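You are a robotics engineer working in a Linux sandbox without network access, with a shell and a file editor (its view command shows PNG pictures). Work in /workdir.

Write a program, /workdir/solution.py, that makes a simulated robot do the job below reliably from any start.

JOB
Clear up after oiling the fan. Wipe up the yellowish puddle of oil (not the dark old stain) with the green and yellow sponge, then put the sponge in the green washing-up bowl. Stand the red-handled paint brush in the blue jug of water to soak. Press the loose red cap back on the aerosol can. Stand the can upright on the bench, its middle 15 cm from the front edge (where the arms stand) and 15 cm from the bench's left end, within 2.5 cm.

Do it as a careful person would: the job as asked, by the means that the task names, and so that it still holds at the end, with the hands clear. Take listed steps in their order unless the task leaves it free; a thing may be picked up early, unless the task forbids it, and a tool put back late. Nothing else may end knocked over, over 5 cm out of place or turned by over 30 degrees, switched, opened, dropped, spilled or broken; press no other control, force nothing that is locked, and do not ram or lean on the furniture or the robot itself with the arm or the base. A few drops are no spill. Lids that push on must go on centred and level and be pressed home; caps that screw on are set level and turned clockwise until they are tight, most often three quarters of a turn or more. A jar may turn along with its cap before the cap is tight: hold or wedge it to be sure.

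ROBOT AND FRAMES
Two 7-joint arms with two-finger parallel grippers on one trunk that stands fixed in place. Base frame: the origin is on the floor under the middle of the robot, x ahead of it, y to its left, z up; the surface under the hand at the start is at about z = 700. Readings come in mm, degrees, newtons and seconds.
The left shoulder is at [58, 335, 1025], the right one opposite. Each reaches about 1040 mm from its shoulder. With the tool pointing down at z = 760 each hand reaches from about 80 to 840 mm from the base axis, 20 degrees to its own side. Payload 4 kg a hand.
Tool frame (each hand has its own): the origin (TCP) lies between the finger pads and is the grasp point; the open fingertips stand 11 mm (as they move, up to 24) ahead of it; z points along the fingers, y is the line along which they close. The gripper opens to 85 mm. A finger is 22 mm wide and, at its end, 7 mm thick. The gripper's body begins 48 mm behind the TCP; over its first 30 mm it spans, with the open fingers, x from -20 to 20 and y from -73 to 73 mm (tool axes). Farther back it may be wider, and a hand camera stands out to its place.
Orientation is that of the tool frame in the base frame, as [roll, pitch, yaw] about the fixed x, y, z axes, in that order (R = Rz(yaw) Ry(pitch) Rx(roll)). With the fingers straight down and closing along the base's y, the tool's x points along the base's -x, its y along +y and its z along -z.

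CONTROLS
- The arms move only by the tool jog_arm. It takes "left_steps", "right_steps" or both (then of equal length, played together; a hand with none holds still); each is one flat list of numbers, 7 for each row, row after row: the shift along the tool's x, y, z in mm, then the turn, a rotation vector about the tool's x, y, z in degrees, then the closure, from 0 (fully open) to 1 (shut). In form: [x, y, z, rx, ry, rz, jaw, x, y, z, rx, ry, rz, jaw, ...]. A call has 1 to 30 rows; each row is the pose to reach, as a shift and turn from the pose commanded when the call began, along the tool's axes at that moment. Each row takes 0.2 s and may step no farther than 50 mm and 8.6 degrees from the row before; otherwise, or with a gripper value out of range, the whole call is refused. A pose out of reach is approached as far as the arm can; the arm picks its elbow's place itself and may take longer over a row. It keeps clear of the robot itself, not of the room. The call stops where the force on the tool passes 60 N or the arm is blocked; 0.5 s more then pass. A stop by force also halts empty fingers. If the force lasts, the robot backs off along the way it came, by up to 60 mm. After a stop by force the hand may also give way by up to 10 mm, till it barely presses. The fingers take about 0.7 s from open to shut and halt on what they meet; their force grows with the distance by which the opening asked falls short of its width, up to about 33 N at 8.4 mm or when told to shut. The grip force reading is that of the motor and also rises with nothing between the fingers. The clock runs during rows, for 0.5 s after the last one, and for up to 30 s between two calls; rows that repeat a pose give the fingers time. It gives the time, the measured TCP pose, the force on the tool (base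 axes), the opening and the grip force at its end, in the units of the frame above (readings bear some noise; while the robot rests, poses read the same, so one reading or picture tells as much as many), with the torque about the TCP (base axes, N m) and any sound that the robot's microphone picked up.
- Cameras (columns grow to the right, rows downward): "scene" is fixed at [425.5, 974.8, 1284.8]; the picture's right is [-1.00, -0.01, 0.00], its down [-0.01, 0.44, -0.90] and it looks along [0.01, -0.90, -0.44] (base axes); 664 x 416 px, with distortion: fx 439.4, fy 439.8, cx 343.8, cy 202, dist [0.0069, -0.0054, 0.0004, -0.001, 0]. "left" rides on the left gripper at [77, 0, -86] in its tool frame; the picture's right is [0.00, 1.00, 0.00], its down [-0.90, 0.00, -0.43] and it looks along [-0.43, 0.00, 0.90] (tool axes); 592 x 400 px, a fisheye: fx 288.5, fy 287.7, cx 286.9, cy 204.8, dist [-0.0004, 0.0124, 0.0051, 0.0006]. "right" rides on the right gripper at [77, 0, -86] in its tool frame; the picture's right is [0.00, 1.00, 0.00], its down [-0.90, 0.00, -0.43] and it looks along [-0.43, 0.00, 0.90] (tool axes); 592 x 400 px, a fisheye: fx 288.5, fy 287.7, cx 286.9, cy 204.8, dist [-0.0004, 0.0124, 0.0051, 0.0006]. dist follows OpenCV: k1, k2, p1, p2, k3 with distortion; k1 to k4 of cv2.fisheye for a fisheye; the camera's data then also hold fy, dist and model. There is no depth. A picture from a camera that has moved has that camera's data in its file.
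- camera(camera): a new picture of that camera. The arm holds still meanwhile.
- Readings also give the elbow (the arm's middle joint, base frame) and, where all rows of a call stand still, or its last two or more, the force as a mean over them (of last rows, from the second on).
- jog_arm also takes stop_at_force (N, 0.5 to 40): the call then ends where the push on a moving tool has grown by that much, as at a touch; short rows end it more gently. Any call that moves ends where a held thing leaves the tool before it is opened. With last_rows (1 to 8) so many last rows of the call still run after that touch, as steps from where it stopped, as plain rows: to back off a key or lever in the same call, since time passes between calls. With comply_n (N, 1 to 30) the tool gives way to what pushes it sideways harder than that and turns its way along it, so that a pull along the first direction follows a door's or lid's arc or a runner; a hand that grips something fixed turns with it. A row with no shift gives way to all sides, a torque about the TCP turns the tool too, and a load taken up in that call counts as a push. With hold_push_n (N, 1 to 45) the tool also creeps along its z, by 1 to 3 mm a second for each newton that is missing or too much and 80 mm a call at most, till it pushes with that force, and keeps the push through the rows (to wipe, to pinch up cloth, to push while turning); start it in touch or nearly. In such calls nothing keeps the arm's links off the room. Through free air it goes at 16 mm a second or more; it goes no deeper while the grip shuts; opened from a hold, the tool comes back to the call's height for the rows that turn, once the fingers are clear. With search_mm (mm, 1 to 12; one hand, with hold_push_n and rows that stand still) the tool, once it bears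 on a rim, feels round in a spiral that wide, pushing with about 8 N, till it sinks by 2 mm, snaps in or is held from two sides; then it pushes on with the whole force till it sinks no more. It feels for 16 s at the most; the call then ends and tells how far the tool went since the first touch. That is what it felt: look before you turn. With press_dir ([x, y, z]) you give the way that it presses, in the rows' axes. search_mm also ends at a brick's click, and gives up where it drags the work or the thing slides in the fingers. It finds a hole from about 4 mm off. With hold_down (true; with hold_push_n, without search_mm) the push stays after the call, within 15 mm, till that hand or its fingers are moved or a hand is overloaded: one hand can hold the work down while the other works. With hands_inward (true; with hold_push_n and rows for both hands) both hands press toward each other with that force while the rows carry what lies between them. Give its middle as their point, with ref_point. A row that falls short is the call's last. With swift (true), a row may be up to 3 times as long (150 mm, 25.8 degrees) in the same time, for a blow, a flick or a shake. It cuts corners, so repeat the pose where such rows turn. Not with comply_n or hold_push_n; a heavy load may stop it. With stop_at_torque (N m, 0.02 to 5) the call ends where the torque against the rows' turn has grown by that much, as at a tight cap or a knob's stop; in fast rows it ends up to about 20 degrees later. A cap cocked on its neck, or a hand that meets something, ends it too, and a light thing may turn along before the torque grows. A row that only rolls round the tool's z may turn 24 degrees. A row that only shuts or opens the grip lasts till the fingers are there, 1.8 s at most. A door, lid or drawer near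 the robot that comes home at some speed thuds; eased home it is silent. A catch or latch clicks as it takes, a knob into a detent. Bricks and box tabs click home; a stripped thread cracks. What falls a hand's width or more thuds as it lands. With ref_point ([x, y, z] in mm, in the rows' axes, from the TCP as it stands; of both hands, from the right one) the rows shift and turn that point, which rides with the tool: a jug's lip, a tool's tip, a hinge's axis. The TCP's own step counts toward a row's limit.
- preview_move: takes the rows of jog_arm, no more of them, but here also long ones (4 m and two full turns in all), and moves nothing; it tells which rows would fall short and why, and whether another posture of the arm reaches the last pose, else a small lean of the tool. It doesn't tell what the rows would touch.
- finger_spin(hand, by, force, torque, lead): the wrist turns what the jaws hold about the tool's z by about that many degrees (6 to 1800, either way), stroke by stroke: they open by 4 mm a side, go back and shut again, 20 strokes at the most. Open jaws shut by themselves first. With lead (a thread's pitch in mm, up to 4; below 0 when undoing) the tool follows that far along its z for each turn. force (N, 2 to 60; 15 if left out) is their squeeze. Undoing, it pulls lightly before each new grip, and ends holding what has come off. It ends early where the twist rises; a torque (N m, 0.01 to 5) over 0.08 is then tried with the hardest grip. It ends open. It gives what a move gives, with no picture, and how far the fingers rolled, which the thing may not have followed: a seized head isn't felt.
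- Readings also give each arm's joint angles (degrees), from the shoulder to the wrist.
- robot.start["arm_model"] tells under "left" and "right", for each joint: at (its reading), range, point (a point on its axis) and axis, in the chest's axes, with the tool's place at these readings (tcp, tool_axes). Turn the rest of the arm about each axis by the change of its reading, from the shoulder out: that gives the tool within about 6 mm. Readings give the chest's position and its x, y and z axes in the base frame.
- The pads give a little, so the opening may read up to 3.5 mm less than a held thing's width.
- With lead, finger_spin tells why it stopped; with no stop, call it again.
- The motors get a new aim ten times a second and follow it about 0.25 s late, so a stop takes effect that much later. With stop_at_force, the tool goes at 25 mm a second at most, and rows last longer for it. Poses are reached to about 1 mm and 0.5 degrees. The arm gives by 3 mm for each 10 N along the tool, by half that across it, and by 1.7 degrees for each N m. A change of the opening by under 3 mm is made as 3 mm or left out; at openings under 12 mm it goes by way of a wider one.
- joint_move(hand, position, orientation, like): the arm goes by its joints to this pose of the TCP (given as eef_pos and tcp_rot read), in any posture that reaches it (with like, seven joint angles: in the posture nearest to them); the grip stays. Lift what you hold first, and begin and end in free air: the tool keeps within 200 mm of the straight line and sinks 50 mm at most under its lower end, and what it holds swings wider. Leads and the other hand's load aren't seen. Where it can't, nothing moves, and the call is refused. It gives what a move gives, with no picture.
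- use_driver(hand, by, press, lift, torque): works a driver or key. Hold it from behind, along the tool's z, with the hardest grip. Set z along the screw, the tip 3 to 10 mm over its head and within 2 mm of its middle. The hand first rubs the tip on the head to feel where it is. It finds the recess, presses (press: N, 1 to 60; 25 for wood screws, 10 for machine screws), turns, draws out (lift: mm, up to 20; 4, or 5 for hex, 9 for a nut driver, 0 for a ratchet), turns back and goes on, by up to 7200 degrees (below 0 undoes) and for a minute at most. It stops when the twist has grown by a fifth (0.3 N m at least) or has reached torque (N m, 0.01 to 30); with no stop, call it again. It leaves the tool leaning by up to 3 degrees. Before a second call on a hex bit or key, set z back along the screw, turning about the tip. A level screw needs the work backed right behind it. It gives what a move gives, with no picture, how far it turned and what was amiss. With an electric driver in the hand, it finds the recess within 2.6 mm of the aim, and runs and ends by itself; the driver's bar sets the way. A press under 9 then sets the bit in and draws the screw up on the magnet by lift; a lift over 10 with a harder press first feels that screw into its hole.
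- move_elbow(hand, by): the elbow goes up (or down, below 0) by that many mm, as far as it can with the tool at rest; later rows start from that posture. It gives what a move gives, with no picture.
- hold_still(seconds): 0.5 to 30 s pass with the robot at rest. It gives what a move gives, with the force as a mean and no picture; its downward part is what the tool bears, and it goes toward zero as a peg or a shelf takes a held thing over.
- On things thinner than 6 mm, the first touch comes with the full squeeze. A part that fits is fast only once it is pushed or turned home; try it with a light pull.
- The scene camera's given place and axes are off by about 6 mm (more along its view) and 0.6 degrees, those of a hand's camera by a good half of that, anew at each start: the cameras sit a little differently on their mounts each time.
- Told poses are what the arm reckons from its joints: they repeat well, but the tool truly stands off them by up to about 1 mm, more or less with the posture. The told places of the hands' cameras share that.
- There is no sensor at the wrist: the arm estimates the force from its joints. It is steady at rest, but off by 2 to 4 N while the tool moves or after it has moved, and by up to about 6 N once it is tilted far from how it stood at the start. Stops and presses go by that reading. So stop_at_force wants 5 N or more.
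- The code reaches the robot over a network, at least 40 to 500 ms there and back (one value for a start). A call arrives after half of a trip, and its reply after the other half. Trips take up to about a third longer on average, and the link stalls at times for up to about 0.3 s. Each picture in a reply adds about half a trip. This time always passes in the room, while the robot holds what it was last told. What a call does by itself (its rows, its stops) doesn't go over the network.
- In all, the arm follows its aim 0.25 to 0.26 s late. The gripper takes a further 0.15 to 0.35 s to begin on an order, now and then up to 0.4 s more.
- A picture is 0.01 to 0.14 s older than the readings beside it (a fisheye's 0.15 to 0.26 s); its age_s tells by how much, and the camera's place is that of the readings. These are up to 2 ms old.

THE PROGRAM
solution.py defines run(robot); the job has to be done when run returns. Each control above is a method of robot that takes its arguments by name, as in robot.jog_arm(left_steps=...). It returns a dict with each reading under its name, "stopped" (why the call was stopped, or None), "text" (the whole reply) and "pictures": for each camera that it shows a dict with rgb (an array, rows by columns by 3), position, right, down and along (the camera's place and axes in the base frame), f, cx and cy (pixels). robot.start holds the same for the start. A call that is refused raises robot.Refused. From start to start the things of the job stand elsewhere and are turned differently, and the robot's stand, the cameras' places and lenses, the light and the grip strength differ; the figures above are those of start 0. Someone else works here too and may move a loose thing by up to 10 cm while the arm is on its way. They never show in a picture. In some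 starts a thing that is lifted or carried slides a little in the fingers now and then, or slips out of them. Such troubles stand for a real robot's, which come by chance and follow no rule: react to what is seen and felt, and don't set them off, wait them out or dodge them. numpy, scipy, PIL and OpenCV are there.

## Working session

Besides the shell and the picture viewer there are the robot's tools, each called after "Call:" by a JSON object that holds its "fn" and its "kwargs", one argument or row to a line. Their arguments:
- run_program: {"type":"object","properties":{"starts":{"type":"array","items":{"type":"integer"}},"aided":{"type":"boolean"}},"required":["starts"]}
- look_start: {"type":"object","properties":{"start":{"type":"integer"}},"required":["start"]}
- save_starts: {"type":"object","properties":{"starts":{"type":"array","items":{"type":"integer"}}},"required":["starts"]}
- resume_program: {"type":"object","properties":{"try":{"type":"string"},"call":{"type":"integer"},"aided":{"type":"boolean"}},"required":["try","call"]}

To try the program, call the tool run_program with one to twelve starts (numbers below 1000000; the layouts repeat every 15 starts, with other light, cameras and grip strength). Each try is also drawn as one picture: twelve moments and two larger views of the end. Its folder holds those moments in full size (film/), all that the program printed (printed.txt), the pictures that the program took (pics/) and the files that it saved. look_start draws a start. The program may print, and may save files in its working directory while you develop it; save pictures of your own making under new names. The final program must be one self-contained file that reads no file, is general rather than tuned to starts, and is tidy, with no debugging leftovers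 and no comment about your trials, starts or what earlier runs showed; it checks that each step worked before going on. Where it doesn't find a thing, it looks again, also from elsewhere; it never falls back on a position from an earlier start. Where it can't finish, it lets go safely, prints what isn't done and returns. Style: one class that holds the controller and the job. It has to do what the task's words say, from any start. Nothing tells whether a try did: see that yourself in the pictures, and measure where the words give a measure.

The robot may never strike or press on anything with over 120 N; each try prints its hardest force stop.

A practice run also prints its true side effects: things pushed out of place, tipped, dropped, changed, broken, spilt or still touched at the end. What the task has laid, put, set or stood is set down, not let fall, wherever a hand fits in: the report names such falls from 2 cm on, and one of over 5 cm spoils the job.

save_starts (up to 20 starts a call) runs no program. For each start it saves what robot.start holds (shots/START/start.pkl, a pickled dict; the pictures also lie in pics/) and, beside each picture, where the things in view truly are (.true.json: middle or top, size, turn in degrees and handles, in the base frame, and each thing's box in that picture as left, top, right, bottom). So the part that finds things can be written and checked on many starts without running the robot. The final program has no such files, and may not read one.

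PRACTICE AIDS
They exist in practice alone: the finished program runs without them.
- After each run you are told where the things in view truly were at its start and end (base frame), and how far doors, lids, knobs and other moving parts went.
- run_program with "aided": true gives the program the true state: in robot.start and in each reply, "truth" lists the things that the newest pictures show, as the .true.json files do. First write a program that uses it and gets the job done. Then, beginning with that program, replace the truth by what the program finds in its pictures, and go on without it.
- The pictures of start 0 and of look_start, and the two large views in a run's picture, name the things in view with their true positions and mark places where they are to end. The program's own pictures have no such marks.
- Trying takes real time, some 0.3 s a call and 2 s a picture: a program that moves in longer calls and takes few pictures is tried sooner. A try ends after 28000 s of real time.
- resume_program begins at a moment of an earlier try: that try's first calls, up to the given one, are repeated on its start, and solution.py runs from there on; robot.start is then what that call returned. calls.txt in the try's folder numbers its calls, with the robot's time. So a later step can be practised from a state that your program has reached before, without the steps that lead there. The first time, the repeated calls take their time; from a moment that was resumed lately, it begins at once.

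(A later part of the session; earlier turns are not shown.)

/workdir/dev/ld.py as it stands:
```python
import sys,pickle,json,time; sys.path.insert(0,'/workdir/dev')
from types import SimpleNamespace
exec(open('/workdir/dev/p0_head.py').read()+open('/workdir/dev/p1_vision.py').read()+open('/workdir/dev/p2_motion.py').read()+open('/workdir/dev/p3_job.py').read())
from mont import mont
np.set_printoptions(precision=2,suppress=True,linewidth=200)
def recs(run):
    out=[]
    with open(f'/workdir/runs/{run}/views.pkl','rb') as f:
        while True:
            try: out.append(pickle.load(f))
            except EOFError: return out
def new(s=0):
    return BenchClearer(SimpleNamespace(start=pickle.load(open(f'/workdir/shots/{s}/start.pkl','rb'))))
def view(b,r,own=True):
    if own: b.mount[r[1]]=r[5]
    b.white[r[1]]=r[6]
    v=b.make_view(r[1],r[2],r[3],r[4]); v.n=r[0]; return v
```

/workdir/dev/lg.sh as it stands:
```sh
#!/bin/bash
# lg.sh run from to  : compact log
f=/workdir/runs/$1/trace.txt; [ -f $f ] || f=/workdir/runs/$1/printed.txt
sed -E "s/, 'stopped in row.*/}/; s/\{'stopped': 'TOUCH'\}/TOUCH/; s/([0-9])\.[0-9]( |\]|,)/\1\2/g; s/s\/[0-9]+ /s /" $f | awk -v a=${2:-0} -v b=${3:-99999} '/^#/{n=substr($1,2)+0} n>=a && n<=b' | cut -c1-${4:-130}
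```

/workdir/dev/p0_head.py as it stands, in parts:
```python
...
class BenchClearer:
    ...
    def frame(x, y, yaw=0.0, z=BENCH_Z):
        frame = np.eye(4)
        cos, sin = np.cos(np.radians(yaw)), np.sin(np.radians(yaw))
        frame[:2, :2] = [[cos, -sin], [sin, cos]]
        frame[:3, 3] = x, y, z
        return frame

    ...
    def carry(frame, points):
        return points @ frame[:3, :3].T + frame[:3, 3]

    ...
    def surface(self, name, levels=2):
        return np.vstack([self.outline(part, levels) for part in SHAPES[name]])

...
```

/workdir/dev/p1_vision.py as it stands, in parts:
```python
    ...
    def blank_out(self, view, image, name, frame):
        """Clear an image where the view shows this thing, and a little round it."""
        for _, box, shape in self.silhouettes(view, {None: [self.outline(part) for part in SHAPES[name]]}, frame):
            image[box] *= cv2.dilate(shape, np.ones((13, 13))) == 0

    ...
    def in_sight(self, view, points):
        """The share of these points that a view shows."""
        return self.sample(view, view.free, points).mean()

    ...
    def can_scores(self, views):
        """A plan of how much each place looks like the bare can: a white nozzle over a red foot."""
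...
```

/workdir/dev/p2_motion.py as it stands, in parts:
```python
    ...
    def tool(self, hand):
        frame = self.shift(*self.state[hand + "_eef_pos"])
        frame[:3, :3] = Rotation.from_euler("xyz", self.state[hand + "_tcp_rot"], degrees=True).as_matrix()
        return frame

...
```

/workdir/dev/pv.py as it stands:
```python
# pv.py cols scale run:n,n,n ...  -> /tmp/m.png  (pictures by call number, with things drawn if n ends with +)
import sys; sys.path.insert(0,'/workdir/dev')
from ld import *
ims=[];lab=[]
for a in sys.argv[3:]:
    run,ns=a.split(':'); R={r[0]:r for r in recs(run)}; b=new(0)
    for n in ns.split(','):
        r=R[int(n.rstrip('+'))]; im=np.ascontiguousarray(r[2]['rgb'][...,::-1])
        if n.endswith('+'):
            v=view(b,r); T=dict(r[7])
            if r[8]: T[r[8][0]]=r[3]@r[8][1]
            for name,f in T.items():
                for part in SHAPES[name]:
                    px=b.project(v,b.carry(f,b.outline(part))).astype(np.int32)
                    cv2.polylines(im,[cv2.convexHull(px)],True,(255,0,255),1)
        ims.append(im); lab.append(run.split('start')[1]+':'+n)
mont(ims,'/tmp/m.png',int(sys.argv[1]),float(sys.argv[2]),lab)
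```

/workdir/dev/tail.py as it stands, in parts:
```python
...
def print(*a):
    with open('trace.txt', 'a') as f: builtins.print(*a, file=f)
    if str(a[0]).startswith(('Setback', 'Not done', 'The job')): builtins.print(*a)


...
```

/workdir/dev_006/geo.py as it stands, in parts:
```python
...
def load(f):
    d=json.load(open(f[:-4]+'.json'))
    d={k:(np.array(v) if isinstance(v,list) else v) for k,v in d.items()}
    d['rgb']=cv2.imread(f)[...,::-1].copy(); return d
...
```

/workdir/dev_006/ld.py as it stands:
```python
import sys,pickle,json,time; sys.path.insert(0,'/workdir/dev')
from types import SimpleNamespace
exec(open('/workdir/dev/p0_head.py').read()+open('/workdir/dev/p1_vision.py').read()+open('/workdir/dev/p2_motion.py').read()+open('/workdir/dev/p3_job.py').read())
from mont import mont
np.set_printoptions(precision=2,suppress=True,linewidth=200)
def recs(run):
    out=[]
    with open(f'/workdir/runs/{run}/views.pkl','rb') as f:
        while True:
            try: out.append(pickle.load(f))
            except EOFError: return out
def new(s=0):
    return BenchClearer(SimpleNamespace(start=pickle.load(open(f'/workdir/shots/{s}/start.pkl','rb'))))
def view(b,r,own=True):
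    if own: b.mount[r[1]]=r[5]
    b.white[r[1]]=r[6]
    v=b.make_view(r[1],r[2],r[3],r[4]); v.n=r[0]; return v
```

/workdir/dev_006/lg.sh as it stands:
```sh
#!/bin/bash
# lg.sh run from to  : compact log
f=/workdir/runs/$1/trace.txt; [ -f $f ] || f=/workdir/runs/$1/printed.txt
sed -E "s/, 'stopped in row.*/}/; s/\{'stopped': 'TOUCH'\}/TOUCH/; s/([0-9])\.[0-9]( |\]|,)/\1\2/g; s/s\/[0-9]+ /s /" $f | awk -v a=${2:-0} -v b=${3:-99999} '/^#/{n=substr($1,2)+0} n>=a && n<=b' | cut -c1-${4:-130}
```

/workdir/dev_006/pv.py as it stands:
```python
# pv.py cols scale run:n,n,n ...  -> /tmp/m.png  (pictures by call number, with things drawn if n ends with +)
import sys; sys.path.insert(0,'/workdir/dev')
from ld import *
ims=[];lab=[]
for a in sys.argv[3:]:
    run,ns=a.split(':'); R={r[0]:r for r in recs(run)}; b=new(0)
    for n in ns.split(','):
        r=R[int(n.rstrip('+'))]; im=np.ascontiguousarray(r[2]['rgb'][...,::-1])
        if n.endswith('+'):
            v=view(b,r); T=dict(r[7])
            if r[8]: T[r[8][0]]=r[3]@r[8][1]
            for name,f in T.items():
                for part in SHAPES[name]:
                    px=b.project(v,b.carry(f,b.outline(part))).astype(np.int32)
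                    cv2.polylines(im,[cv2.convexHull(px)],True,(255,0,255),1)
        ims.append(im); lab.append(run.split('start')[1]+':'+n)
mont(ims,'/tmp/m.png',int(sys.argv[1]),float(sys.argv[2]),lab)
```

Call:
{"fn": "run_program", "kwargs": {
  "starts": [66,60,67,58,69,68,63,74,64,61,62,71]
}}

```text
start 66: the program ran to its end; ended at 328 s after 178 calls; force stops 0; side effects: none; picture: runs/010_start66/film.png
truly, at the start (base frame, mm): sponge middle [830.0, -247.0, 716.0]; washing up bowl middle [728.0, 248.0, 775.0], turned -174.0 degrees; paint brush middle [672.0, -191.0, 708.0], turned -165.0 degrees; measuring jug middle [361.0, -380.0, 772.0], turned 123.0 degrees; penetrating oil can middle [301.0, -94.0, 781.0], turned -112.0 degrees; clear left end of the bench top [475.0, 130.0, 700.0], turned -90.0 degrees
truly, at the end (base frame, mm): sponge middle [728.0, 218.0, 720.0]; washing up bowl middle [728.0, 248.0, 775.0], turned -174.0 degrees; paint brush middle [364.0, -412.0, 800.0], turned 72.0 degrees; measuring jug middle [361.0, -380.0, 772.0], turned 123.0 degrees; penetrating oil can middle [374.0, 251.0, 781.0], turned -111.0 degrees; clear left end of the bench top [475.0, 130.0, 700.0], turned -90.0 degrees; lid middle [374.0, 251.0, 853.0], turned -85.0 degrees; fourth rim clip of the small front guard middle [697.0, -423.0, 779.0], turned to 70.0 degrees (shut 0.0, open 70.0); fifth rim clip of the small front guard middle [705.0, -654.0, 779.0], turned to 70.0 degrees (shut 0.0, open 70.0); black sling bag middle [581.0, -696.0, 722.0]
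truly, parts that move: fourth rim clip of the small front guard turns from 0 (shut) to 70 (open) degrees: 70 at the start, 70 to 70 on the way, 70 at the end; fifth rim clip of the small front guard turns from 0 (shut) to 70 (open) degrees: 70 at the start, 70 to 70 on the way, 70 at the end; third rim clip of the small front guard turns from 0 (shut) to 70 (open) degrees: 70 at the start, 70 to 70 on the way, 70 at the end
The job is done.

start 60: the program ran to its end; ended at 336 s after 181 calls; force stops 0; side effects: none; picture: runs/010_start60/film.png
truly, at the start (base frame, mm): sponge middle [726.0, -188.0, 716.0]; washing up bowl middle [666.0, 276.0, 775.0], turned -5.0 degrees; paint brush middle [561.0, -172.0, 708.0], turned 76.0 degrees; measuring jug middle [313.0, -190.0, 772.0], turned 163.0 degrees; penetrating oil can middle [441.0, -35.0, 781.0], turned -79.0 degrees; clear left end of the bench top [475.0, 180.0, 700.0], turned -90.0 degrees; lid middle [540.0, 30.0, 723.0], turned -90.0 degrees
truly, at the end (base frame, mm): sponge middle [664.0, 248.0, 720.0]; washing up bowl middle [666.0, 276.0, 775.0], turned -5.0 degrees; paint brush middle [340.0, -210.0, 800.0], turned 126.0 degrees; measuring jug middle [313.0, -190.0, 772.0], turned 163.0 degrees; penetrating oil can middle [370.0, 298.0, 781.0], turned -79.0 degrees; clear left end of the bench top [475.0, 180.0, 700.0], turned -90.0 degrees; lid middle [370.0, 298.0, 853.0], turned -78.0 degrees; fifth rim clip of the small front guard middle [705.0, -604.0, 779.0], turned to 70.0 degrees (shut 0.0, open 70.0); black sling bag middle [581.0, -646.0, 722.0]; fourth rim clip of the small front guard middle [697.0, -373.0, 779.0], turned to 70.0 degrees (shut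 0.0, open 70.0)
truly, parts that move: fifth rim clip of the small front guard turns from 0 (shut) to 70 (open) degrees: 70 at the start, 70 to 70 on the way, 70 at the end; fourth rim clip of the small front guard turns from 0 (shut) to 70 (open) degrees: 70 at the start, 70 to 70 on the way, 70 at the end; third rim clip of the small front guard turns from 0 (shut) to 70 (open) degrees: 70 at the start, 70 to 70 on the way, 70 at the end
The job is done.

start 67: the program ran to its end; ended at 323 s after 197 calls; force stops 0; side effects: none; picture: runs/010_start67/film.png
truly, at the start (base frame, mm): sponge middle [771.0, 49.0, 716.0]; washing up bowl middle [840.0, 309.0, 775.0], turned 94.0 degrees; paint brush middle [652.0, -80.0, 708.0], turned 170.0 degrees; measuring jug middle [432.0, -217.0, 772.0], turned 106.0 degrees; penetrating oil can middle [433.0, 162.0, 781.0], turned -172.0 degrees; clear left end of the bench top [475.0, 180.0, 700.0], turned -90.0 degrees; lid middle [540.0, 30.0, 723.0], turned -90.0 degrees
truly, at the end (base frame, mm): sponge middle [868.0, 364.0, 720.0]; washing up bowl middle [840.0, 309.0, 775.0], turned 94.0 degrees; paint brush middle [442.0, -212.0, 801.0], turned -109.0 degrees; measuring jug middle [432.0, -217.0, 772.0], turned 106.0 degrees; penetrating oil can middle [376.0, 296.0, 781.0], turned -172.0 degrees; clear left end of the bench top [475.0, 180.0, 700.0], turned -90.0 degrees; lid middle [376.0, 296.0, 853.0], turned -42.0 degrees; fifth rim clip of the small front guard middle [705.0, -604.0, 779.0], turned to 70.0 degrees (shut 0.0, open 70.0); black sling bag middle [581.0, -646.0, 722.0]; fourth rim clip of the small front guard middle [697.0, -373.0, 779.0], turned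 to 70.0 degrees (shut 0.0, open 70.0)
truly, parts that move: fifth rim clip of the small front guard turns from 0 (shut) to 70 (open) degrees: 70 at the start, 70 to 70 on the way, 70 at the end; fourth rim clip of the small front guard turns from 0 (shut) to 70 (open) degrees: 70 at the start, 70 to 70 on the way, 70 at the end; third rim clip of the small front guard turns from 0 (shut) to 70 (open) degrees: 70 at the start, 70 to 70 on the way, 70 at the end
The job is done.

start 58: the program ran to its end; ended at 308 s after 165 calls; force stops 0; side effects: none; picture: runs/010_start58/film.png
truly, at the start (base frame, mm): sponge middle [757.0, -160.0, 716.0]; washing up bowl middle [684.0, 212.0, 775.0], turned -174.0 degrees; paint brush middle [598.0, -241.0, 708.0], turned 88.0 degrees; measuring jug middle [285.0, -474.0, 772.0], turned 79.0 degrees; penetrating oil can middle [351.0, -169.0, 781.0], turned -171.0 degrees; clear left end of the bench top [475.0, 80.0, 700.0], turned -90.0 degrees; fourth rim clip of the small front guard middle [697.0, -473.0, 779.0], turned to 70.0 degrees (shut 0.0, open 70.0)
truly, at the end (base frame, mm): sponge middle [704.0, 216.0, 720.0]; washing up bowl middle [684.0, 212.0, 775.0], turned -174.0 degrees; paint brush middle [276.0, -513.0, 802.0], turned 85.0 degrees; measuring jug middle [285.0, -474.0, 772.0], turned 79.0 degrees; penetrating oil can middle [373.0, 202.0, 781.0], turned -172.0 degrees; clear left end of the bench top [475.0, 80.0, 700.0], turned -90.0 degrees; fourth rim clip of the small front guard middle [697.0, -473.0, 779.0], turned to 70.0 degrees (shut 0.0, open 70.0); lid middle [373.0, 202.0, 853.0], turned -85.0 degrees; fifth rim clip of the small front guard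 middle [705.0, -704.0, 779.0], turned to 70.0 degrees (shut 0.0, open 70.0); black sling bag middle [581.0, -746.0, 722.0]
truly, parts that move: fourth rim clip of the small front guard turns from 0 (shut) to 70 (open) degrees: 70 at the start, 70 to 70 on the way, 70 at the end; fifth rim clip of the small front guard turns from 0 (shut) to 70 (open) degrees: 70 at the start, 70 to 70 on the way, 70 at the end; third rim clip of the small front guard turns from 0 (shut) to 70 (open) degrees: 70 at the start, 70 to 70 on the way, 70 at the end
The job is done.

start 69: the program ran to its end; ended at 329 s after 182 calls; force stops 0; side effects: none; picture: runs/010_start69/film.png
truly, at the start (base frame, mm): sponge middle [922.0, -172.0, 716.0]; washing up bowl middle [785.0, 82.0, 775.0], turned -84.0 degrees; paint brush middle [501.0, -186.0, 708.0], turned 81.0 degrees; measuring jug middle [288.0, -357.0, 772.0], turned -88.0 degrees; penetrating oil can middle [287.0, -99.0, 781.0], turned 137.0 degrees; clear left end of the bench top [475.0, 130.0, 700.0], turned -90.0 degrees; lid middle [540.0, -20.0, 723.0], turned -90.0 degrees
truly, at the end (base frame, mm): sponge middle [779.0, 86.0, 720.0]; washing up bowl middle [785.0, 82.0, 775.0], turned -84.0 degrees; paint brush middle [286.0, -362.0, 801.0], turned 86.0 degrees; measuring jug middle [288.0, -357.0, 772.0], turned -88.0 degrees; penetrating oil can middle [372.0, 247.0, 781.0], turned 136.0 degrees; clear left end of the bench top [475.0, 130.0, 700.0], turned -90.0 degrees; lid middle [372.0, 247.0, 853.0], turned -124.0 degrees; fourth rim clip of the small front guard middle [697.0, -423.0, 779.0], turned to 70.0 degrees (shut 0.0, open 70.0); fifth rim clip of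 the small front guard middle [705.0, -654.0, 779.0], turned to 70.0 degrees (shut 0.0, open 70.0); black sling bag middle [581.0, -696.0, 722.0]
truly, parts that move: fourth rim clip of the small front guard turns from 0 (shut) to 70 (open) degrees: 70 at the start, 70 to 70 on the way, 70 at the end; fifth rim clip of the small front guard turns from 0 (shut) to 70 (open) degrees: 70 at the start, 70 to 70 on the way, 70 at the end; third rim clip of the small front guard turns from 0 (shut) to 70 (open) degrees: 70 at the start, 70 to 70 on the way, 70 at the end; spray bottle trigger turns from 0 (shut) to 20 (open) degrees: -0 at the start, -0 to -0 on the way, -0 at the end
The job is done.

start 68: the program ran to its end; ended at 379 s after 205 calls; force stops 0; side effects: none; picture: runs/010_start68/film.png
truly, at the start (base frame, mm): sponge middle [899.0, 47.0, 716.0]; washing up bowl middle [859.0, 274.0, 775.0], turned 86.0 degrees; paint brush middle [574.0, -136.0, 708.0], turned 88.0 degrees; measuring jug middle [343.0, -323.0, 772.0], turned -110.0 degrees; penetrating oil can middle [353.0, -46.0, 781.0], turned 26.0 degrees; clear left end of the bench top [525.0, 180.0, 700.0], turned -90.0 degrees
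truly, at the end (base frame, mm): sponge middle [856.0, 271.0, 720.0]; washing up bowl middle [859.0, 274.0, 775.0], turned 86.0 degrees; paint brush middle [348.0, -330.0, 801.0], turned 90.0 degrees; measuring jug middle [343.0, -323.0, 772.0], turned -110.0 degrees; penetrating oil can middle [419.0, 301.0, 781.0], turned 26.0 degrees; clear left end of the bench top [525.0, 180.0, 700.0], turned -90.0 degrees; lid middle [419.0, 301.0, 853.0], turned -12.0 degrees; black sling bag middle [631.0, -646.0, 722.0]; fifth rim clip of the small front guard middle [755.0, -604.0, 779.0], turned to 70.0 degrees (shut 0.0, open 70.0); fourth rim clip of the small front guard middle [747.0, -373.0, 779.0], turned to 70.0 degrees (shut 0.0, open 70.0)
truly, parts that move: fifth rim clip of the small front guard turns from 0 (shut) to 70 (open) degrees: 70 at the start, 70 to 70 on the way, 70 at the end; fourth rim clip of the small front guard turns from 0 (shut) to 70 (open) degrees: 70 at the start, 70 to 70 on the way, 70 at the end; third rim clip of the small front guard turns from 0 (shut) to 70 (open) degrees: 70 at the start, 70 to 70 on the way, 70 at the end; spray bottle trigger turns from 0 (shut) to 20 (open) degrees: -0 at the start, -0 to -0 on the way, -0 at the end
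Setback: the brush slipped out of the right hand
The job is done.

start 63: the program ran to its end; ended at 315 s after 185 calls; force stops 0; side effects: none; picture: runs/010_start63/film.png
truly, at the start (base frame, mm): sponge middle [859.0, -4.0, 716.0]; washing up bowl middle [778.0, 207.0, 775.0], turned 1.0 degrees; paint brush middle [691.0, -125.0, 708.0], turned 157.0 degrees; measuring jug middle [360.0, -498.0, 772.0], turned 77.0 degrees; penetrating oil can middle [430.0, -38.0, 781.0], turned -165.0 degrees; clear left end of the bench top [475.0, 180.0, 700.0], turned -90.0 degrees; lid middle [540.0, 30.0, 723.0], turned -90.0 degrees
truly, at the end (base frame, mm): washing up bowl middle [778.0, 207.0, 775.0], turned 1.0 degrees; paint brush middle [352.0, -535.0, 799.0], turned 73.0 degrees; measuring jug middle [360.0, -498.0, 772.0], turned 77.0 degrees; penetrating oil can middle [374.0, 298.0, 781.0], turned -165.0 degrees; clear left end of the bench top [475.0, 180.0, 700.0], turned -90.0 degrees; lid middle [374.0, 298.0, 853.0], turned -79.0 degrees; fifth rim clip of the small front guard middle [705.0, -604.0, 779.0], turned to 70.0 degrees (shut 0.0, open 70.0); black sling bag middle [581.0, -646.0, 722.0]; fourth rim clip of the small front guard middle [697.0, -373.0, 779.0], turned to 70.0 degrees (shut 0.0, open 70.0)
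truly, parts that move: fifth rim clip of the small front guard turns from 0 (shut) to 70 (open) degrees: 70 at the start, 70 to 70 on the way, 70 at the end; fourth rim clip of the small front guard turns from 0 (shut) to 70 (open) degrees: 70 at the start, 70 to 70 on the way, 70 at the end; third rim clip of the small front guard turns from 0 (shut) to 70 (open) degrees: 70 at the start, 70 to 70 on the way, 70 at the end; spray bottle trigger turns from 0 (shut) to 20 (open) degrees: -0 at the start, -0 to -0 on the way, -0 at the end
The job is done.

start 74: the program ran to its end; ended at 451 s after 218 calls; force stops 0; side effects: none; picture: runs/010_start74/film.png
truly, at the start (base frame, mm): sponge middle [819.0, -134.0, 716.0]; washing up bowl middle [856.0, 208.0, 775.0], turned 171.0 degrees; paint brush middle [728.0, -228.0, 708.0], turned -12.0 degrees; measuring jug middle [426.0, -542.0, 772.0], turned -56.0 degrees; penetrating oil can middle [458.0, -91.0, 781.0], turned 49.0 degrees; clear left end of the bench top [525.0, 130.0, 700.0], turned -90.0 degrees
truly, at the end (base frame, mm): sponge middle [851.0, 209.0, 720.0]; washing up bowl middle [856.0, 208.0, 775.0], turned 171.0 degrees; paint brush middle [422.0, -550.0, 801.0], turned 101.0 degrees; measuring jug middle [426.0, -542.0, 772.0], turned -56.0 degrees; penetrating oil can middle [420.0, 250.0, 781.0], turned 49.0 degrees; clear left end of the bench top [525.0, 130.0, 700.0], turned -90.0 degrees; lid middle [420.0, 250.0, 853.0], turned -94.0 degrees; fourth rim clip of the small front guard middle [747.0, -423.0, 779.0], turned to 70.0 degrees (shut 0.0, open 70.0); black sling bag middle [631.0, -696.0, 722.0]; fifth rim clip of the small front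 guard middle [755.0, -654.0, 779.0], turned to 70.0 degrees (shut 0.0, open 70.0)
truly, parts that move: fourth rim clip of the small front guard turns from 0 (shut) to 70 (open) degrees: 70 at the start, 70 to 70 on the way, 70 at the end; fifth rim clip of the small front guard turns from 0 (shut) to 70 (open) degrees: 70 at the start, 70 to 70 on the way, 70 at the end; third rim clip of the small front guard turns from 0 (shut) to 70 (open) degrees: 70 at the start, 70 to 70 on the way, 70 at the end; left leg of the lap table turns from 0 (shut) to 97 (open) degrees: -0 at the start, -0 to -0 on the way, -0 at the end
Setback: the brush slipped out of the right hand
The job is done.

start 64: the program ran to its end; ended at 287 s after 172 calls; force stops 0; side effects: none; picture: runs/010_start64/film.png
truly, at the start (base frame, mm): sponge middle [638.0, -92.0, 716.0]; washing up bowl middle [833.0, 305.0, 775.0], turned 9.0 degrees; paint brush middle [660.0, -180.0, 708.0], turned 5.0 degrees; measuring jug middle [522.0, -334.0, 772.0], turned -170.0 degrees; penetrating oil can middle [405.0, -55.0, 781.0], turned 131.0 degrees; clear left end of the bench top [525.0, 180.0, 700.0], turned -90.0 degrees
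truly, at the end (base frame, mm): sponge middle [828.0, 305.0, 720.0]; washing up bowl middle [833.0, 305.0, 775.0], turned 9.0 degrees; paint brush middle [544.0, -312.0, 802.0], turned -117.0 degrees; measuring jug middle [522.0, -334.0, 772.0], turned -170.0 degrees; penetrating oil can middle [419.0, 302.0, 781.0], turned 131.0 degrees; clear left end of the bench top [525.0, 180.0, 700.0], turned -90.0 degrees; lid middle [419.0, 302.0, 853.0], turned -93.0 degrees; black sling bag middle [631.0, -646.0, 722.0]; fifth rim clip of the small front guard middle [755.0, -604.0, 779.0], turned to 70.0 degrees (shut 0.0, open 70.0); fourth rim clip of the small front guard middle [747.0, -373.0, 779.0], turned to 70.0 degrees (shut 0.0, open 70.0)
truly, parts that move: fifth rim clip of the small front guard turns from 0 (shut) to 70 (open) degrees: 70 at the start, 70 to 70 on the way, 70 at the end; fourth rim clip of the small front guard turns from 0 (shut) to 70 (open) degrees: 70 at the start, 70 to 70 on the way, 70 at the end; third rim clip of the small front guard turns from 0 (shut) to 70 (open) degrees: 70 at the start, 70 to 70 on the way, 70 at the end; left leg of the lap table turns from 0 (shut) to 97 (open) degrees: -0 at the start, -0 to -0 on the way, -0 at the end; first rim clip of the small front guard turns from 0 (shut) to 70 (open) degrees: 70 at the start, 70 to 70 on the way, 70 at the end
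The job is done.

start 61: the program ran to its end; ended at 359 s after 189 calls; force stops 0; side effects: none; picture: runs/010_start61/film.png
truly, at the start (base frame, mm): sponge middle [747.0, -282.0, 716.0]; washing up bowl middle [871.0, 189.0, 775.0], turned 102.0 degrees; paint brush middle [648.0, -246.0, 708.0], turned -140.0 degrees; measuring jug middle [386.0, -356.0, 772.0], turned 25.0 degrees; penetrating oil can middle [489.0, -152.0, 781.0], turned 167.0 degrees; clear left end of the bench top [525.0, 80.0, 700.0], turned -90.0 degrees; lid middle [590.0, -70.0, 723.0], turned -90.0 degrees
truly, at the end (base frame, mm): sponge middle [890.0, 218.0, 720.0]; washing up bowl middle [871.0, 189.0, 775.0], turned 102.0 degrees; paint brush middle [382.0, -381.0, 801.0], turned 115.0 degrees; measuring jug middle [386.0, -356.0, 772.0], turned 25.0 degrees; penetrating oil can middle [420.0, 200.0, 781.0], turned 167.0 degrees; clear left end of the bench top [525.0, 80.0, 700.0], turned -90.0 degrees; lid middle [420.0, 200.0, 853.0], turned -76.0 degrees; fourth rim clip of the small front guard middle [747.0, -473.0, 779.0], turned to 70.0 degrees (shut 0.0, open 70.0); black sling bag middle [631.0, -746.0, 722.0]; fifth rim clip of the small front guard middle [755.0, -704.0, 779.0], turned to 70.0 degrees (shut 0.0, open 70.0)
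truly, parts that move: fourth rim clip of the small front guard turns from 0 (shut) to 70 (open) degrees: 70 at the start, 70 to 70 on the way, 70 at the end; fifth rim clip of the small front guard turns from 0 (shut) to 70 (open) degrees: 70 at the start, 70 to 70 on the way, 70 at the end; third rim clip of the small front guard turns from 0 (shut) to 70 (open) degrees: 70 at the start, 70 to 70 on the way, 70 at the end
The job is done.

start 62: the program ran to its end; ended at 220 s after 121 calls; force stops 0; side effects: none; picture: runs/010_start62/film.png
truly, at the start (base frame, mm): sponge middle [574.0, -256.0, 716.0]; washing up bowl middle [753.0, 234.0, 775.0], turned -167.0 degrees; paint brush middle [679.0, -153.0, 708.0], turned 173.0 degrees; measuring jug middle [381.0, -378.0, 772.0], turned 161.0 degrees; penetrating oil can middle [410.0, -80.0, 781.0], turned -19.0 degrees; clear left end of the bench top [475.0, 130.0, 700.0], turned -90.0 degrees; fourth rim clip of the small front guard middle [697.0, -423.0, 779.0], turned to 70.0 degrees (shut 0.0, open 70.0); lid middle [540.0, -20.0, 723.0], turned -90.0 degrees
truly, at the end (base frame, mm): sponge middle [773.0, 233.0, 720.0]; washing up bowl middle [753.0, 234.0, 775.0], turned -167.0 degrees; paint brush middle [400.0, -402.0, 801.0], turned 105.0 degrees; measuring jug middle [381.0, -378.0, 772.0], turned 161.0 degrees; penetrating oil can middle [410.0, -80.0, 781.0], turned -19.0 degrees; clear left end of the bench top [475.0, 130.0, 700.0], turned -90.0 degrees; fourth rim clip of the small front guard middle [697.0, -423.0, 779.0], turned to 70.0 degrees (shut 0.0, open 70.0); fifth rim clip of the small front guard middle [705.0, -654.0, 779.0], turned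 to 70.0 degrees (shut 0.0, open 70.0); black sling bag middle [581.0, -696.0, 722.0]
truly, parts that move: fourth rim clip of the small front guard turns from 0 (shut) to 70 (open) degrees: 70 at the start, 70 to 70 on the way, 70 at the end; fifth rim clip of the small front guard turns from 0 (shut) to 70 (open) degrees: 70 at the start, 70 to 70 on the way, 70 at the end; third rim clip of the small front guard turns from 0 (shut) to 70 (open) degrees: 70 at the start, 70 to 70 on the way, 70 at the end
Setback: the cap is out of reach
Setback: the cap is out of reach
Setback: the cap is out of reach
Setback: the cap is out of reach
Setback: the can can't be carried by its cap
Setback: the can can't be carried by its cap
Setback: the can can't be carried by its cap
Setback: the can can't be carried by its cap
Not done: pressing the cap on the can; standing the can in its place

start 71: the program ran to its end; ended at 429 s after 207 calls; force stops 0; side effects: none; picture: runs/010_start71/film.png
truly, at the start (base frame, mm): sponge middle [554.0, 110.0, 716.0]; washing up bowl middle [740.0, 223.0, 775.0], turned -3.0 degrees; paint brush middle [682.0, -174.0, 708.0], turned -2.0 degrees; measuring jug middle [336.0, -301.0, 772.0], turned -94.0 degrees; penetrating oil can middle [283.0, -116.0, 781.0], turned -159.0 degrees; clear left end of the bench top [475.0, 130.0, 700.0], turned -90.0 degrees; fourth rim clip of the small front guard middle [697.0, -423.0, 779.0], turned to 70.0 degrees (shut 0.0, open 70.0); lid middle [540.0, -20.0, 723.0], turned -90.0 degrees
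truly, at the end (base frame, mm): sponge middle [714.0, 195.0, 720.0]; washing up bowl middle [740.0, 223.0, 775.0], turned -3.0 degrees; paint brush middle [342.0, -305.0, 801.0], turned 100.0 degrees; measuring jug middle [336.0, -301.0, 772.0], turned -94.0 degrees; penetrating oil can middle [373.0, 250.0, 781.0], turned -159.0 degrees; clear left end of the bench top [475.0, 130.0, 700.0], turned -90.0 degrees; lid middle [373.0, 250.0, 853.0], turned -114.0 degrees; fourth rim clip of the small front guard middle [697.0, -423.0, 779.0], turned to 70.0 degrees (shut 0.0, open 70.0); fifth rim clip of the small front guard middle [705.0, -654.0, 779.0], turned to 70.0 degrees (shut 0.0, open 70.0); black sling bag middle [581.0, -696.0, 722.0]
truly, parts that move: fourth rim clip of the small front guard turns from 0 (shut) to 70 (open) degrees: 70 at the start, 70 to 70 on the way, 70 at the end; fifth rim clip of the small front guard turns from 0 (shut) to 70 (open) degrees: 70 at the start, 70 to 70 on the way, 70 at the end; third rim clip of the small front guard turns from 0 (shut) to 70 (open) degrees: 70 at the start, 70 to 70 on the way, 70 at the end
The job is done.
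```

```bash
cd /workdir; cp -r dev dev_010; dev/lg.sh 010_start62 0 27 | grep -E "spot|look"; dev/lg.sh 010_start62 112 | head -40; python3 dev/pv.py 4 0.55 010_start62:1,2,7+,11+,15+,20+,23+,26+
```

```text
#1 look left 
#2 look right 
#7 look right 
#11 look right 
#15 look right 
#21 look left 
#24 look left 
#27 look left 
  = spot_corner([v,v,v]) (220,396,700 -0d) q0.18
  = spot(bowl,[v,v,v]) (754,232,700 14d) q0.97
  = spot(jug,[v,v,v]) (391,-384,700 160d) q0.84
  = spot(cap,[v,v,v]) (539,-21,700 11d) q0.92
  = spot(brush,[v,v,v]) (680,-153,700 173d) q0.90
  = spot(sponge,[v,v,v]) (573,-256,700 164d) q0.96
  = spot(can,[v,v,v]) (410,-80,700 0d) q0.45
  = spot_puddle([v,v,v]) [941 pts [348, 21]] 
#112 202s r [407 -197 993 -29 0 0] F[0 -0 1] o85 g0 q[32 12 14 104 -3 65 -47]  
> cap_can()
> place_cap(left)
> pick(left,cap,FINE)
> pick(right,cap,ROUGH)
> pick(left,cap,ROUGH)
Setback: the cap is out of reach
> withdraw()
#113 205s r [407 -197 993 -29 0 0] F[0 -0 1] o85 g0 q[32 12 14 104 -3 65 -47]  
> cap_can()
> place_cap(left)
> pick(left,cap,FINE)
> pick(right,cap,ROUGH)
> pick(left,cap,ROUGH)
Setback: the cap is out of reach
> withdraw()
#114 209s r [407 -197 993 -29 0 0] F[0 -0 1] o85 g0 q[32 12 14 104 -3 65 -47]  
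> stand_can()
Setback: the can can't be carried by its cap
> withdraw()
#115 210s r [407 -197 993 -29 0 0] F[0 -0 1] o85 g0 q[32 12 14 104 -3 65 -47]  
> stand_can()
Setback: the can can't be carried by its cap
> withdraw()
#116 212s r [407 -197 993 -29 0 0] F[0 -0 1] o85 g0 q[32 12 14 104 -3 65 -47]  
> stand_can()
Setback: the can can't be carried by its cap
> withdraw()
#117 213s r [407 -197 993 -29 0 0] F[0 -0 1] o85 g0 q[32 12 14 104 -3 65 -47]  
> stand_can()
Setback: the can can't be carried by its cap
> withdraw()
#118 214s r [407 -197 993 -29 0 0] F[0 -0 1] o85 g0 q[32 12 14 104 -3 65 -47]  
> swing(right,[480, -520, 1060, 0, 0, 0])
#120 216s r [408 -196 1060 -29 0 0] F[1 -1 -0] o85 g0 q[32 9 14 95 -2 77 -48]  
  = swing(right,[480, -520, 1060, 0, 0, 0]) True 
Not done: pressing the cap on the can; standing the can in its placeTraceback (most recent call last):
  File "/workdir/dev/pv.py", line 8, in <module>
    r=R[int(n.rstrip('+'))]; im=np.ascontiguousarray(r[2]['rgb'][...,::-1])
      ~^^^^^^^^^^^^^^^^^^^^
KeyError: 20
```

View /workdir/runs/010_start62/film.png

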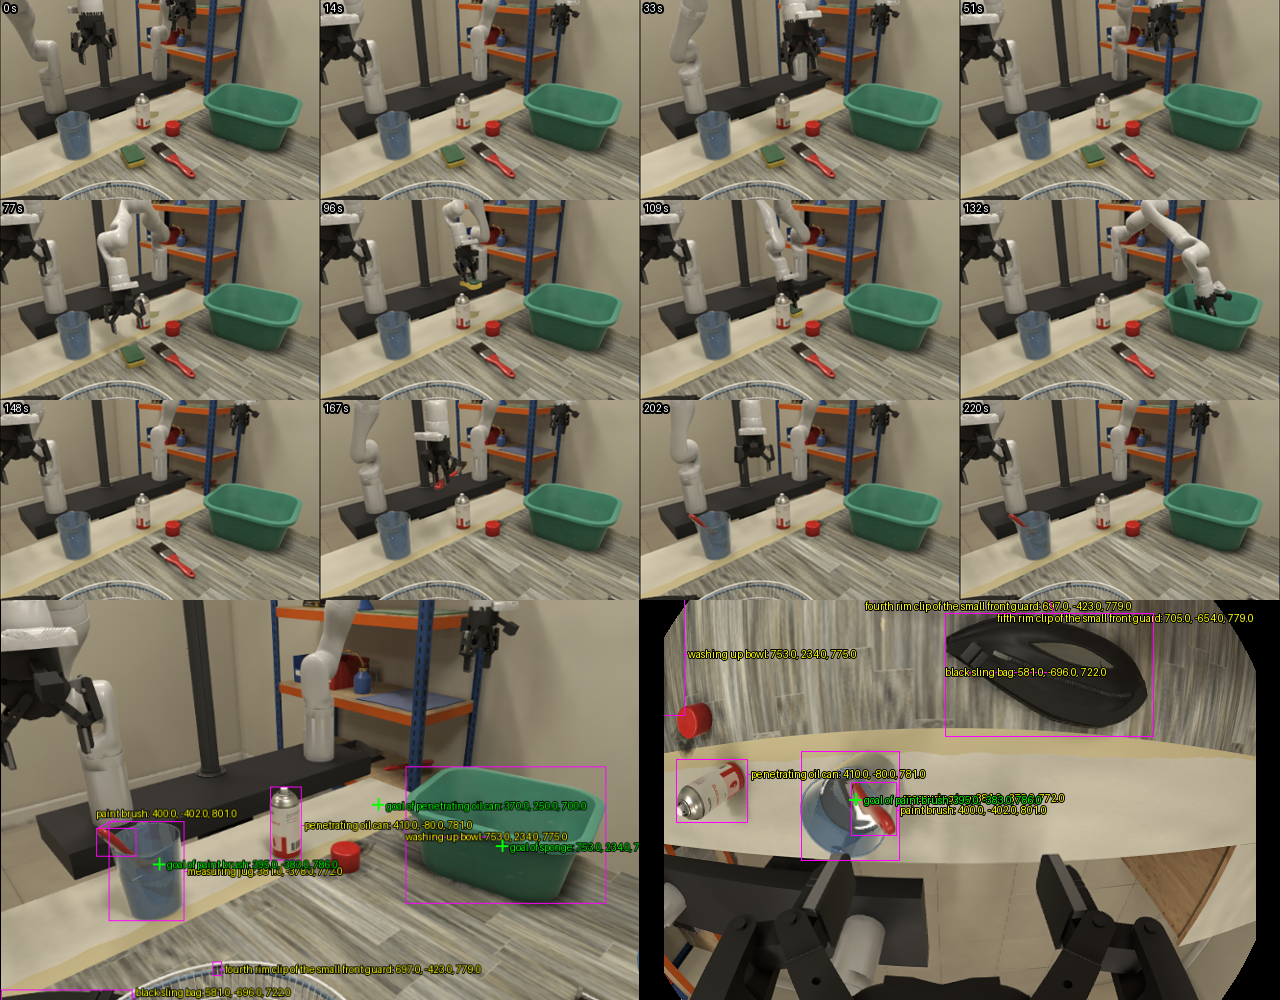

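```bash
cd /workdir; grep -nE "refresh|relocate|spot\(" runs/010_start62/trace.txt | tail -22; python3 - <<'E'
import sys; sys.path.insert(0,'/workdir/dev')
from ld import *
for r in recs('010_start62')[8:]:
    print(r[0], {k:(int(v[0,3]),int(v[1,3])) for k,v in r[7].items()})
E
```

```text
25:  = spot(bowl,[v,v,v]) (754,232,700 14d) q0.97
26:  = spot(jug,[v,v,v]) (391,-384,700 160d) q0.84
27:  = spot(cap,[v,v,v]) (539,-21,700 11d) q0.92
28:  = spot(brush,[v,v,v]) (680,-153,700 173d) q0.90
29:  = spot(sponge,[v,v,v]) (573,-256,700 164d) q0.96
30:  = spot(can,[v,v,v]) (410,-80,700 0d) q0.45
38:  = relocate(sponge,v32) (575,-257,700 163d) q0.98
48:  = relocate(can,v41) (410,-82,700 0d) q0.37
52:  = relocate(can,v44) (488,-28,700 0d) q0.37
53:  = refresh(v44) True q0.37
69:  = relocate(bowl,v59) (755,235,700 12d) q0.94
80:  = relocate(sponge,v70) (773,234,700 -138d) q0.89
85:  = relocate(bowl,v74) (754,233,700 14d) q0.87
96:  = relocate(brush,v82) (680,-153,700 173d) q0.64
108:  = relocate(jug,v92) (389,-382,700 160d) q0.73
30 {'bowl': (753, 232), 'jug': (391, -384), 'cap': (539, -20), 'brush': (680, -153), 'sponge': (573, -256), 'can': (410, -80)}
32 {'bowl': (753, 232), 'jug': (391, -384), 'cap': (539, -20), 'brush': (680, -153), 'sponge': (573, -256), 'can': (410, -80)}
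41 {'bowl': (753, 232), 'jug': (391, -384), 'cap': (539, -20), 'brush': (680, -153), 'can': (410, -80)}
44 {'bowl': (753, 232), 'jug': (391, -384), 'cap': (539, -20), 'brush': (680, -153), 'can': (410, -80)}
47 {'bowl': (753, 232), 'jug': (391, -384), 'cap': (539, -20), 'brush': (680, -153), 'can': (488, -28)}
55 {'bowl': (753, 232), 'jug': (391, -384), 'cap': (539, -20), 'brush': (680, -153), 'can': (488, -28)}
56 {'bowl': (753, 232), 'jug': (391, -384), 'cap': (539, -20), 'brush': (680, -153), 'can': (488, -28)}
59 {'bowl': (753, 232), 'jug': (391, -384), 'cap': (539, -20), 'brush': (680, -153), 'can': (488, -28)}
63 {'bowl': (754, 234), 'jug': (391, -384), 'cap': (539, -20), 'brush': (680, -153), 'can': (488, -28)}
70 {'bowl': (754, 234), 'jug': (391, -384), 'cap': (539, -20), 'brush': (680, -153), 'can': (488, -28), 'sponge': (779, 240)}
71 {'bowl': (754, 234), 'jug': (391, -384), 'cap': (539, -20), 'brush': (680, -153), 'can': (488, -28)}
74 {'bowl': (754, 234), 'jug': (391, -384), 'cap': (539, -20), 'brush': (680, -153), 'can': (488, -28)}
80 {'bowl': (753, 232), 'jug': (391, -384), 'cap': (539, -20), 'brush': (680, -153), 'can': (488, -28)}
82 {'bowl': (753, 232), 'jug': (391, -384), 'cap': (539, -20), 'brush': (680, -153), 'can': (488, -28)}
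88 {'bowl': (753, 232), 'jug': (391, -384), 'cap': (539, -20), 'can': (488, -28)}
92 {'bowl': (753, 232), 'jug': (391, -384), 'cap': (539, -20), 'can': (488, -28)}
95 {'bowl': (753, 232), 'jug': (388, -382), 'cap': (539, -20), 'can': (488, -28)}
103 {'bowl': (753, 232), 'jug': (388, -382), 'cap': (539, -20), 'can': (488, -28), 'brush': (397, -414)}
106 {'bowl': (753, 232), 'jug': (388, -382), 'cap': (539, -20), 'can': (488, -28), 'brush': (397, -414)}
107 {'bowl': (753, 232), 'jug': (388, -382), 'cap': (539, -20), 'can': (488, -28), 'brush': (397, -414)}
110 {'bowl': (753, 232), 'jug': (388, -382), 'cap': (539, -20), 'can': (488, -28), 'brush': (397, -414)}
```

```bash
cd /workdir; python3 dev/pv.py 3 0.75 010_start62:41+,44+,47+,55+,59+,80+
```

```text
(no output)
```

View /tmp/m.png

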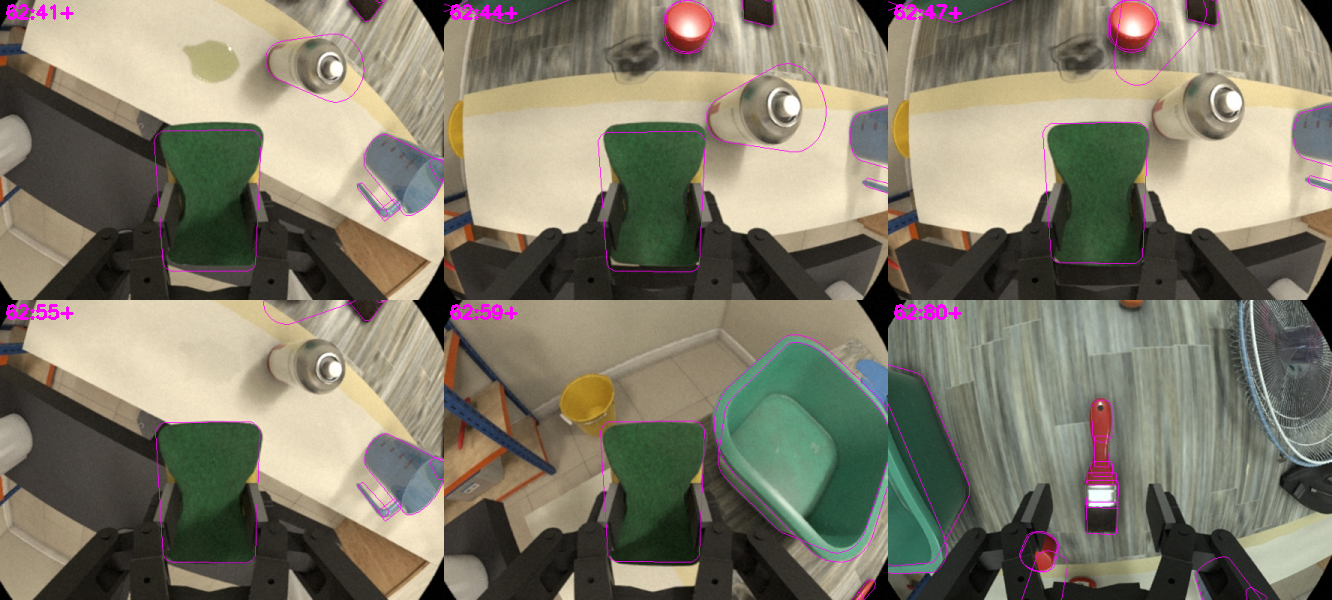

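```bash
cd /workdir; cat dev/truth.py; cat > dev/cant.py <<'E'
import sys,glob,re,os; sys.path.insert(0,'/workdir/dev')
from ld import *
def truth(n):
    T={t['name']:t for k in ('left','right','scene') for t in json.load(open(f'/workdir/shots/{n%15}/pics/000_{k}.true.json'))['things']}
    return T
out=[]
for d in sorted(glob.glob('/workdir/runs/009_*')+glob.glob('/workdir/runs/010_*')+glob.glob('/workdir/runs/011_*')):
    run=os.path.basename(d); n=int(run.split('start')[1]); T=truth(n); c=np.array(T['penetrating oil can']['centre'][:2])
    b=new(n%15); top=np.array(T['clear left end of the bench']['top']); b.corner=b.frame(*(top[:2]+[-255,270]))
    for r in recs(run):
        if 'can' not in r[7]: continue
        v=view(b,r); b.things=dict(r[7]); b.things['can']=b.frame(*c)
        if r[8]: b.blank_out(v,v.free,r[8][0],v.tool@r[8][1])
        s=b.in_sight(v,b.carry(b.things['can'],b.surface('can')))
        if s<=0.8: continue
        P,S=b.can_scores([v]); a=np.linalg.norm(P-c,axis=1)
        far=(a>25)&(a<140)
        out.append((run,r[0],round(float(S[a<12].max()),2),round(float(S[far].max()),2),(P[far][S[far].argmax()]-c).round().tolist(),round(np.linalg.norm(v.position[:2]-c)),round(v.position[2])))
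o=np.array([x[2:4] for x in out]); print(len(o)); print('true',np.percentile(o[:,0],[0,2,5,10,25,50,100])); print('false',np.percentile(o[:,1],[0,50,75,90,95,98,100]))
for x in sorted(out,key=lambda x:x[2])[:14]: print(x)
print()
for x in sorted(out,key=lambda x:-x[3])[:14]: print(x)
E
python3 dev/cant.py
```

```text
import json,numpy as np
def truth(n):
    T={t['name']:t for k in ('left','right','scene') for t in json.load(open(f'/workdir/shots/{n}/pics/000_{k}.true.json'))['things']}
    top=np.array(T['clear left end of the bench']['top'])
    c=np.array(T['sponge']['corners']); d=c[2]-c[1]; d2=c[1]-c[0]; d=d if np.hypot(*d[:2])>np.hypot(*d2[:2]) else d2
    o={'sponge':(*T['sponge']['centre'][:2],np.degrees(np.arctan2(d[1],d[0]))),'cap':(*(top[:2]+[65,-150]),0)}
    for k,nm in (('bowl','washing up bowl'),('brush','paint brush'),('jug','measuring jug'),('can','penetrating oil can')):
        o[k]=(*T[nm]['centre'][:2],T[nm].get('yaw',0))
    return o,top
97
true [0.22 0.24 0.24 0.26 0.27 0.29 0.39]
false [0.17 0.27 0.33 0.36 0.37 0.38 0.39]
('010_start61', 133, 0.22, 0.18, [51.0, 90.0], 45, 1083)
('009_start48', 97, 0.23, 0.37, [94.0, -10.0], 412, 1079)
('010_start60', 140, 0.24, 0.27, [27.0, -31.0], 87, 999)
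('010_start61', 129, 0.24, 0.2, [73.0, 40.0], 125, 1083)
('010_start61', 130, 0.24, 0.2, [73.0, 40.0], 125, 1083)
('010_start62', 47, 0.24, 0.36, [76.0, 52.0], 104, 1003)
('010_start63', 144, 0.24, 0.27, [18.0, -32.0], 95, 995)
('009_start53', 66, 0.25, 0.27, [113.0, 16.0], 96, 989)
('009_start53', 69, 0.25, 0.27, [113.0, 20.0], 97, 990)
('010_start67', 159, 0.25, 0.27, [15.0, 34.0], 0, 1021)
('009_start53', 147, 0.26, 0.27, [-33.0, 36.0], 4, 1027)
('010_start60', 130, 0.26, 0.26, [-137.0, 5.0], 73, 1079)
('010_start62', 44, 0.26, 0.37, [78.0, 52.0], 101, 999)
('009_start46', 127, 0.27, 0.2, [75.0, 38.0], 126, 1077)

('010_start69', 84, 0.39, 0.39, [41.0, 9.0], 360, 1085)
('009_start46', 81, 0.39, 0.38, [29.0, 24.0], 323, 1073)
('009_start48', 54, 0.36, 0.38, [66.0, 40.0], 187, 1012)
('009_start57', 122, 0.37, 0.38, [21.0, -29.0], 329, 1106)
('010_start61', 80, 0.39, 0.38, [29.0, 26.0], 320, 1079)
('009_start48', 97, 0.23, 0.37, [94.0, -10.0], 412, 1079)
('010_start62', 44, 0.26, 0.37, [78.0, 52.0], 101, 999)
('010_start63', 72, 0.34, 0.37, [94.0, 20.0], 122, 994)
('010_start63', 75, 0.35, 0.37, [92.0, 20.0], 130, 992)
('010_start69', 138, 0.39, 0.37, [51.0, 1.0], 297, 994)
('009_start55', 74, 0.35, 0.36, [61.0, 115.0], 151, 1053)
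('009_start55', 75, 0.35, 0.36, [61.0, 115.0], 151, 1053)
('010_start62', 47, 0.24, 0.36, [76.0, 52.0], 104, 1003)
('009_start46', 62, 0.34, 0.35, [59.0, 108.0], 152, 1045)
```

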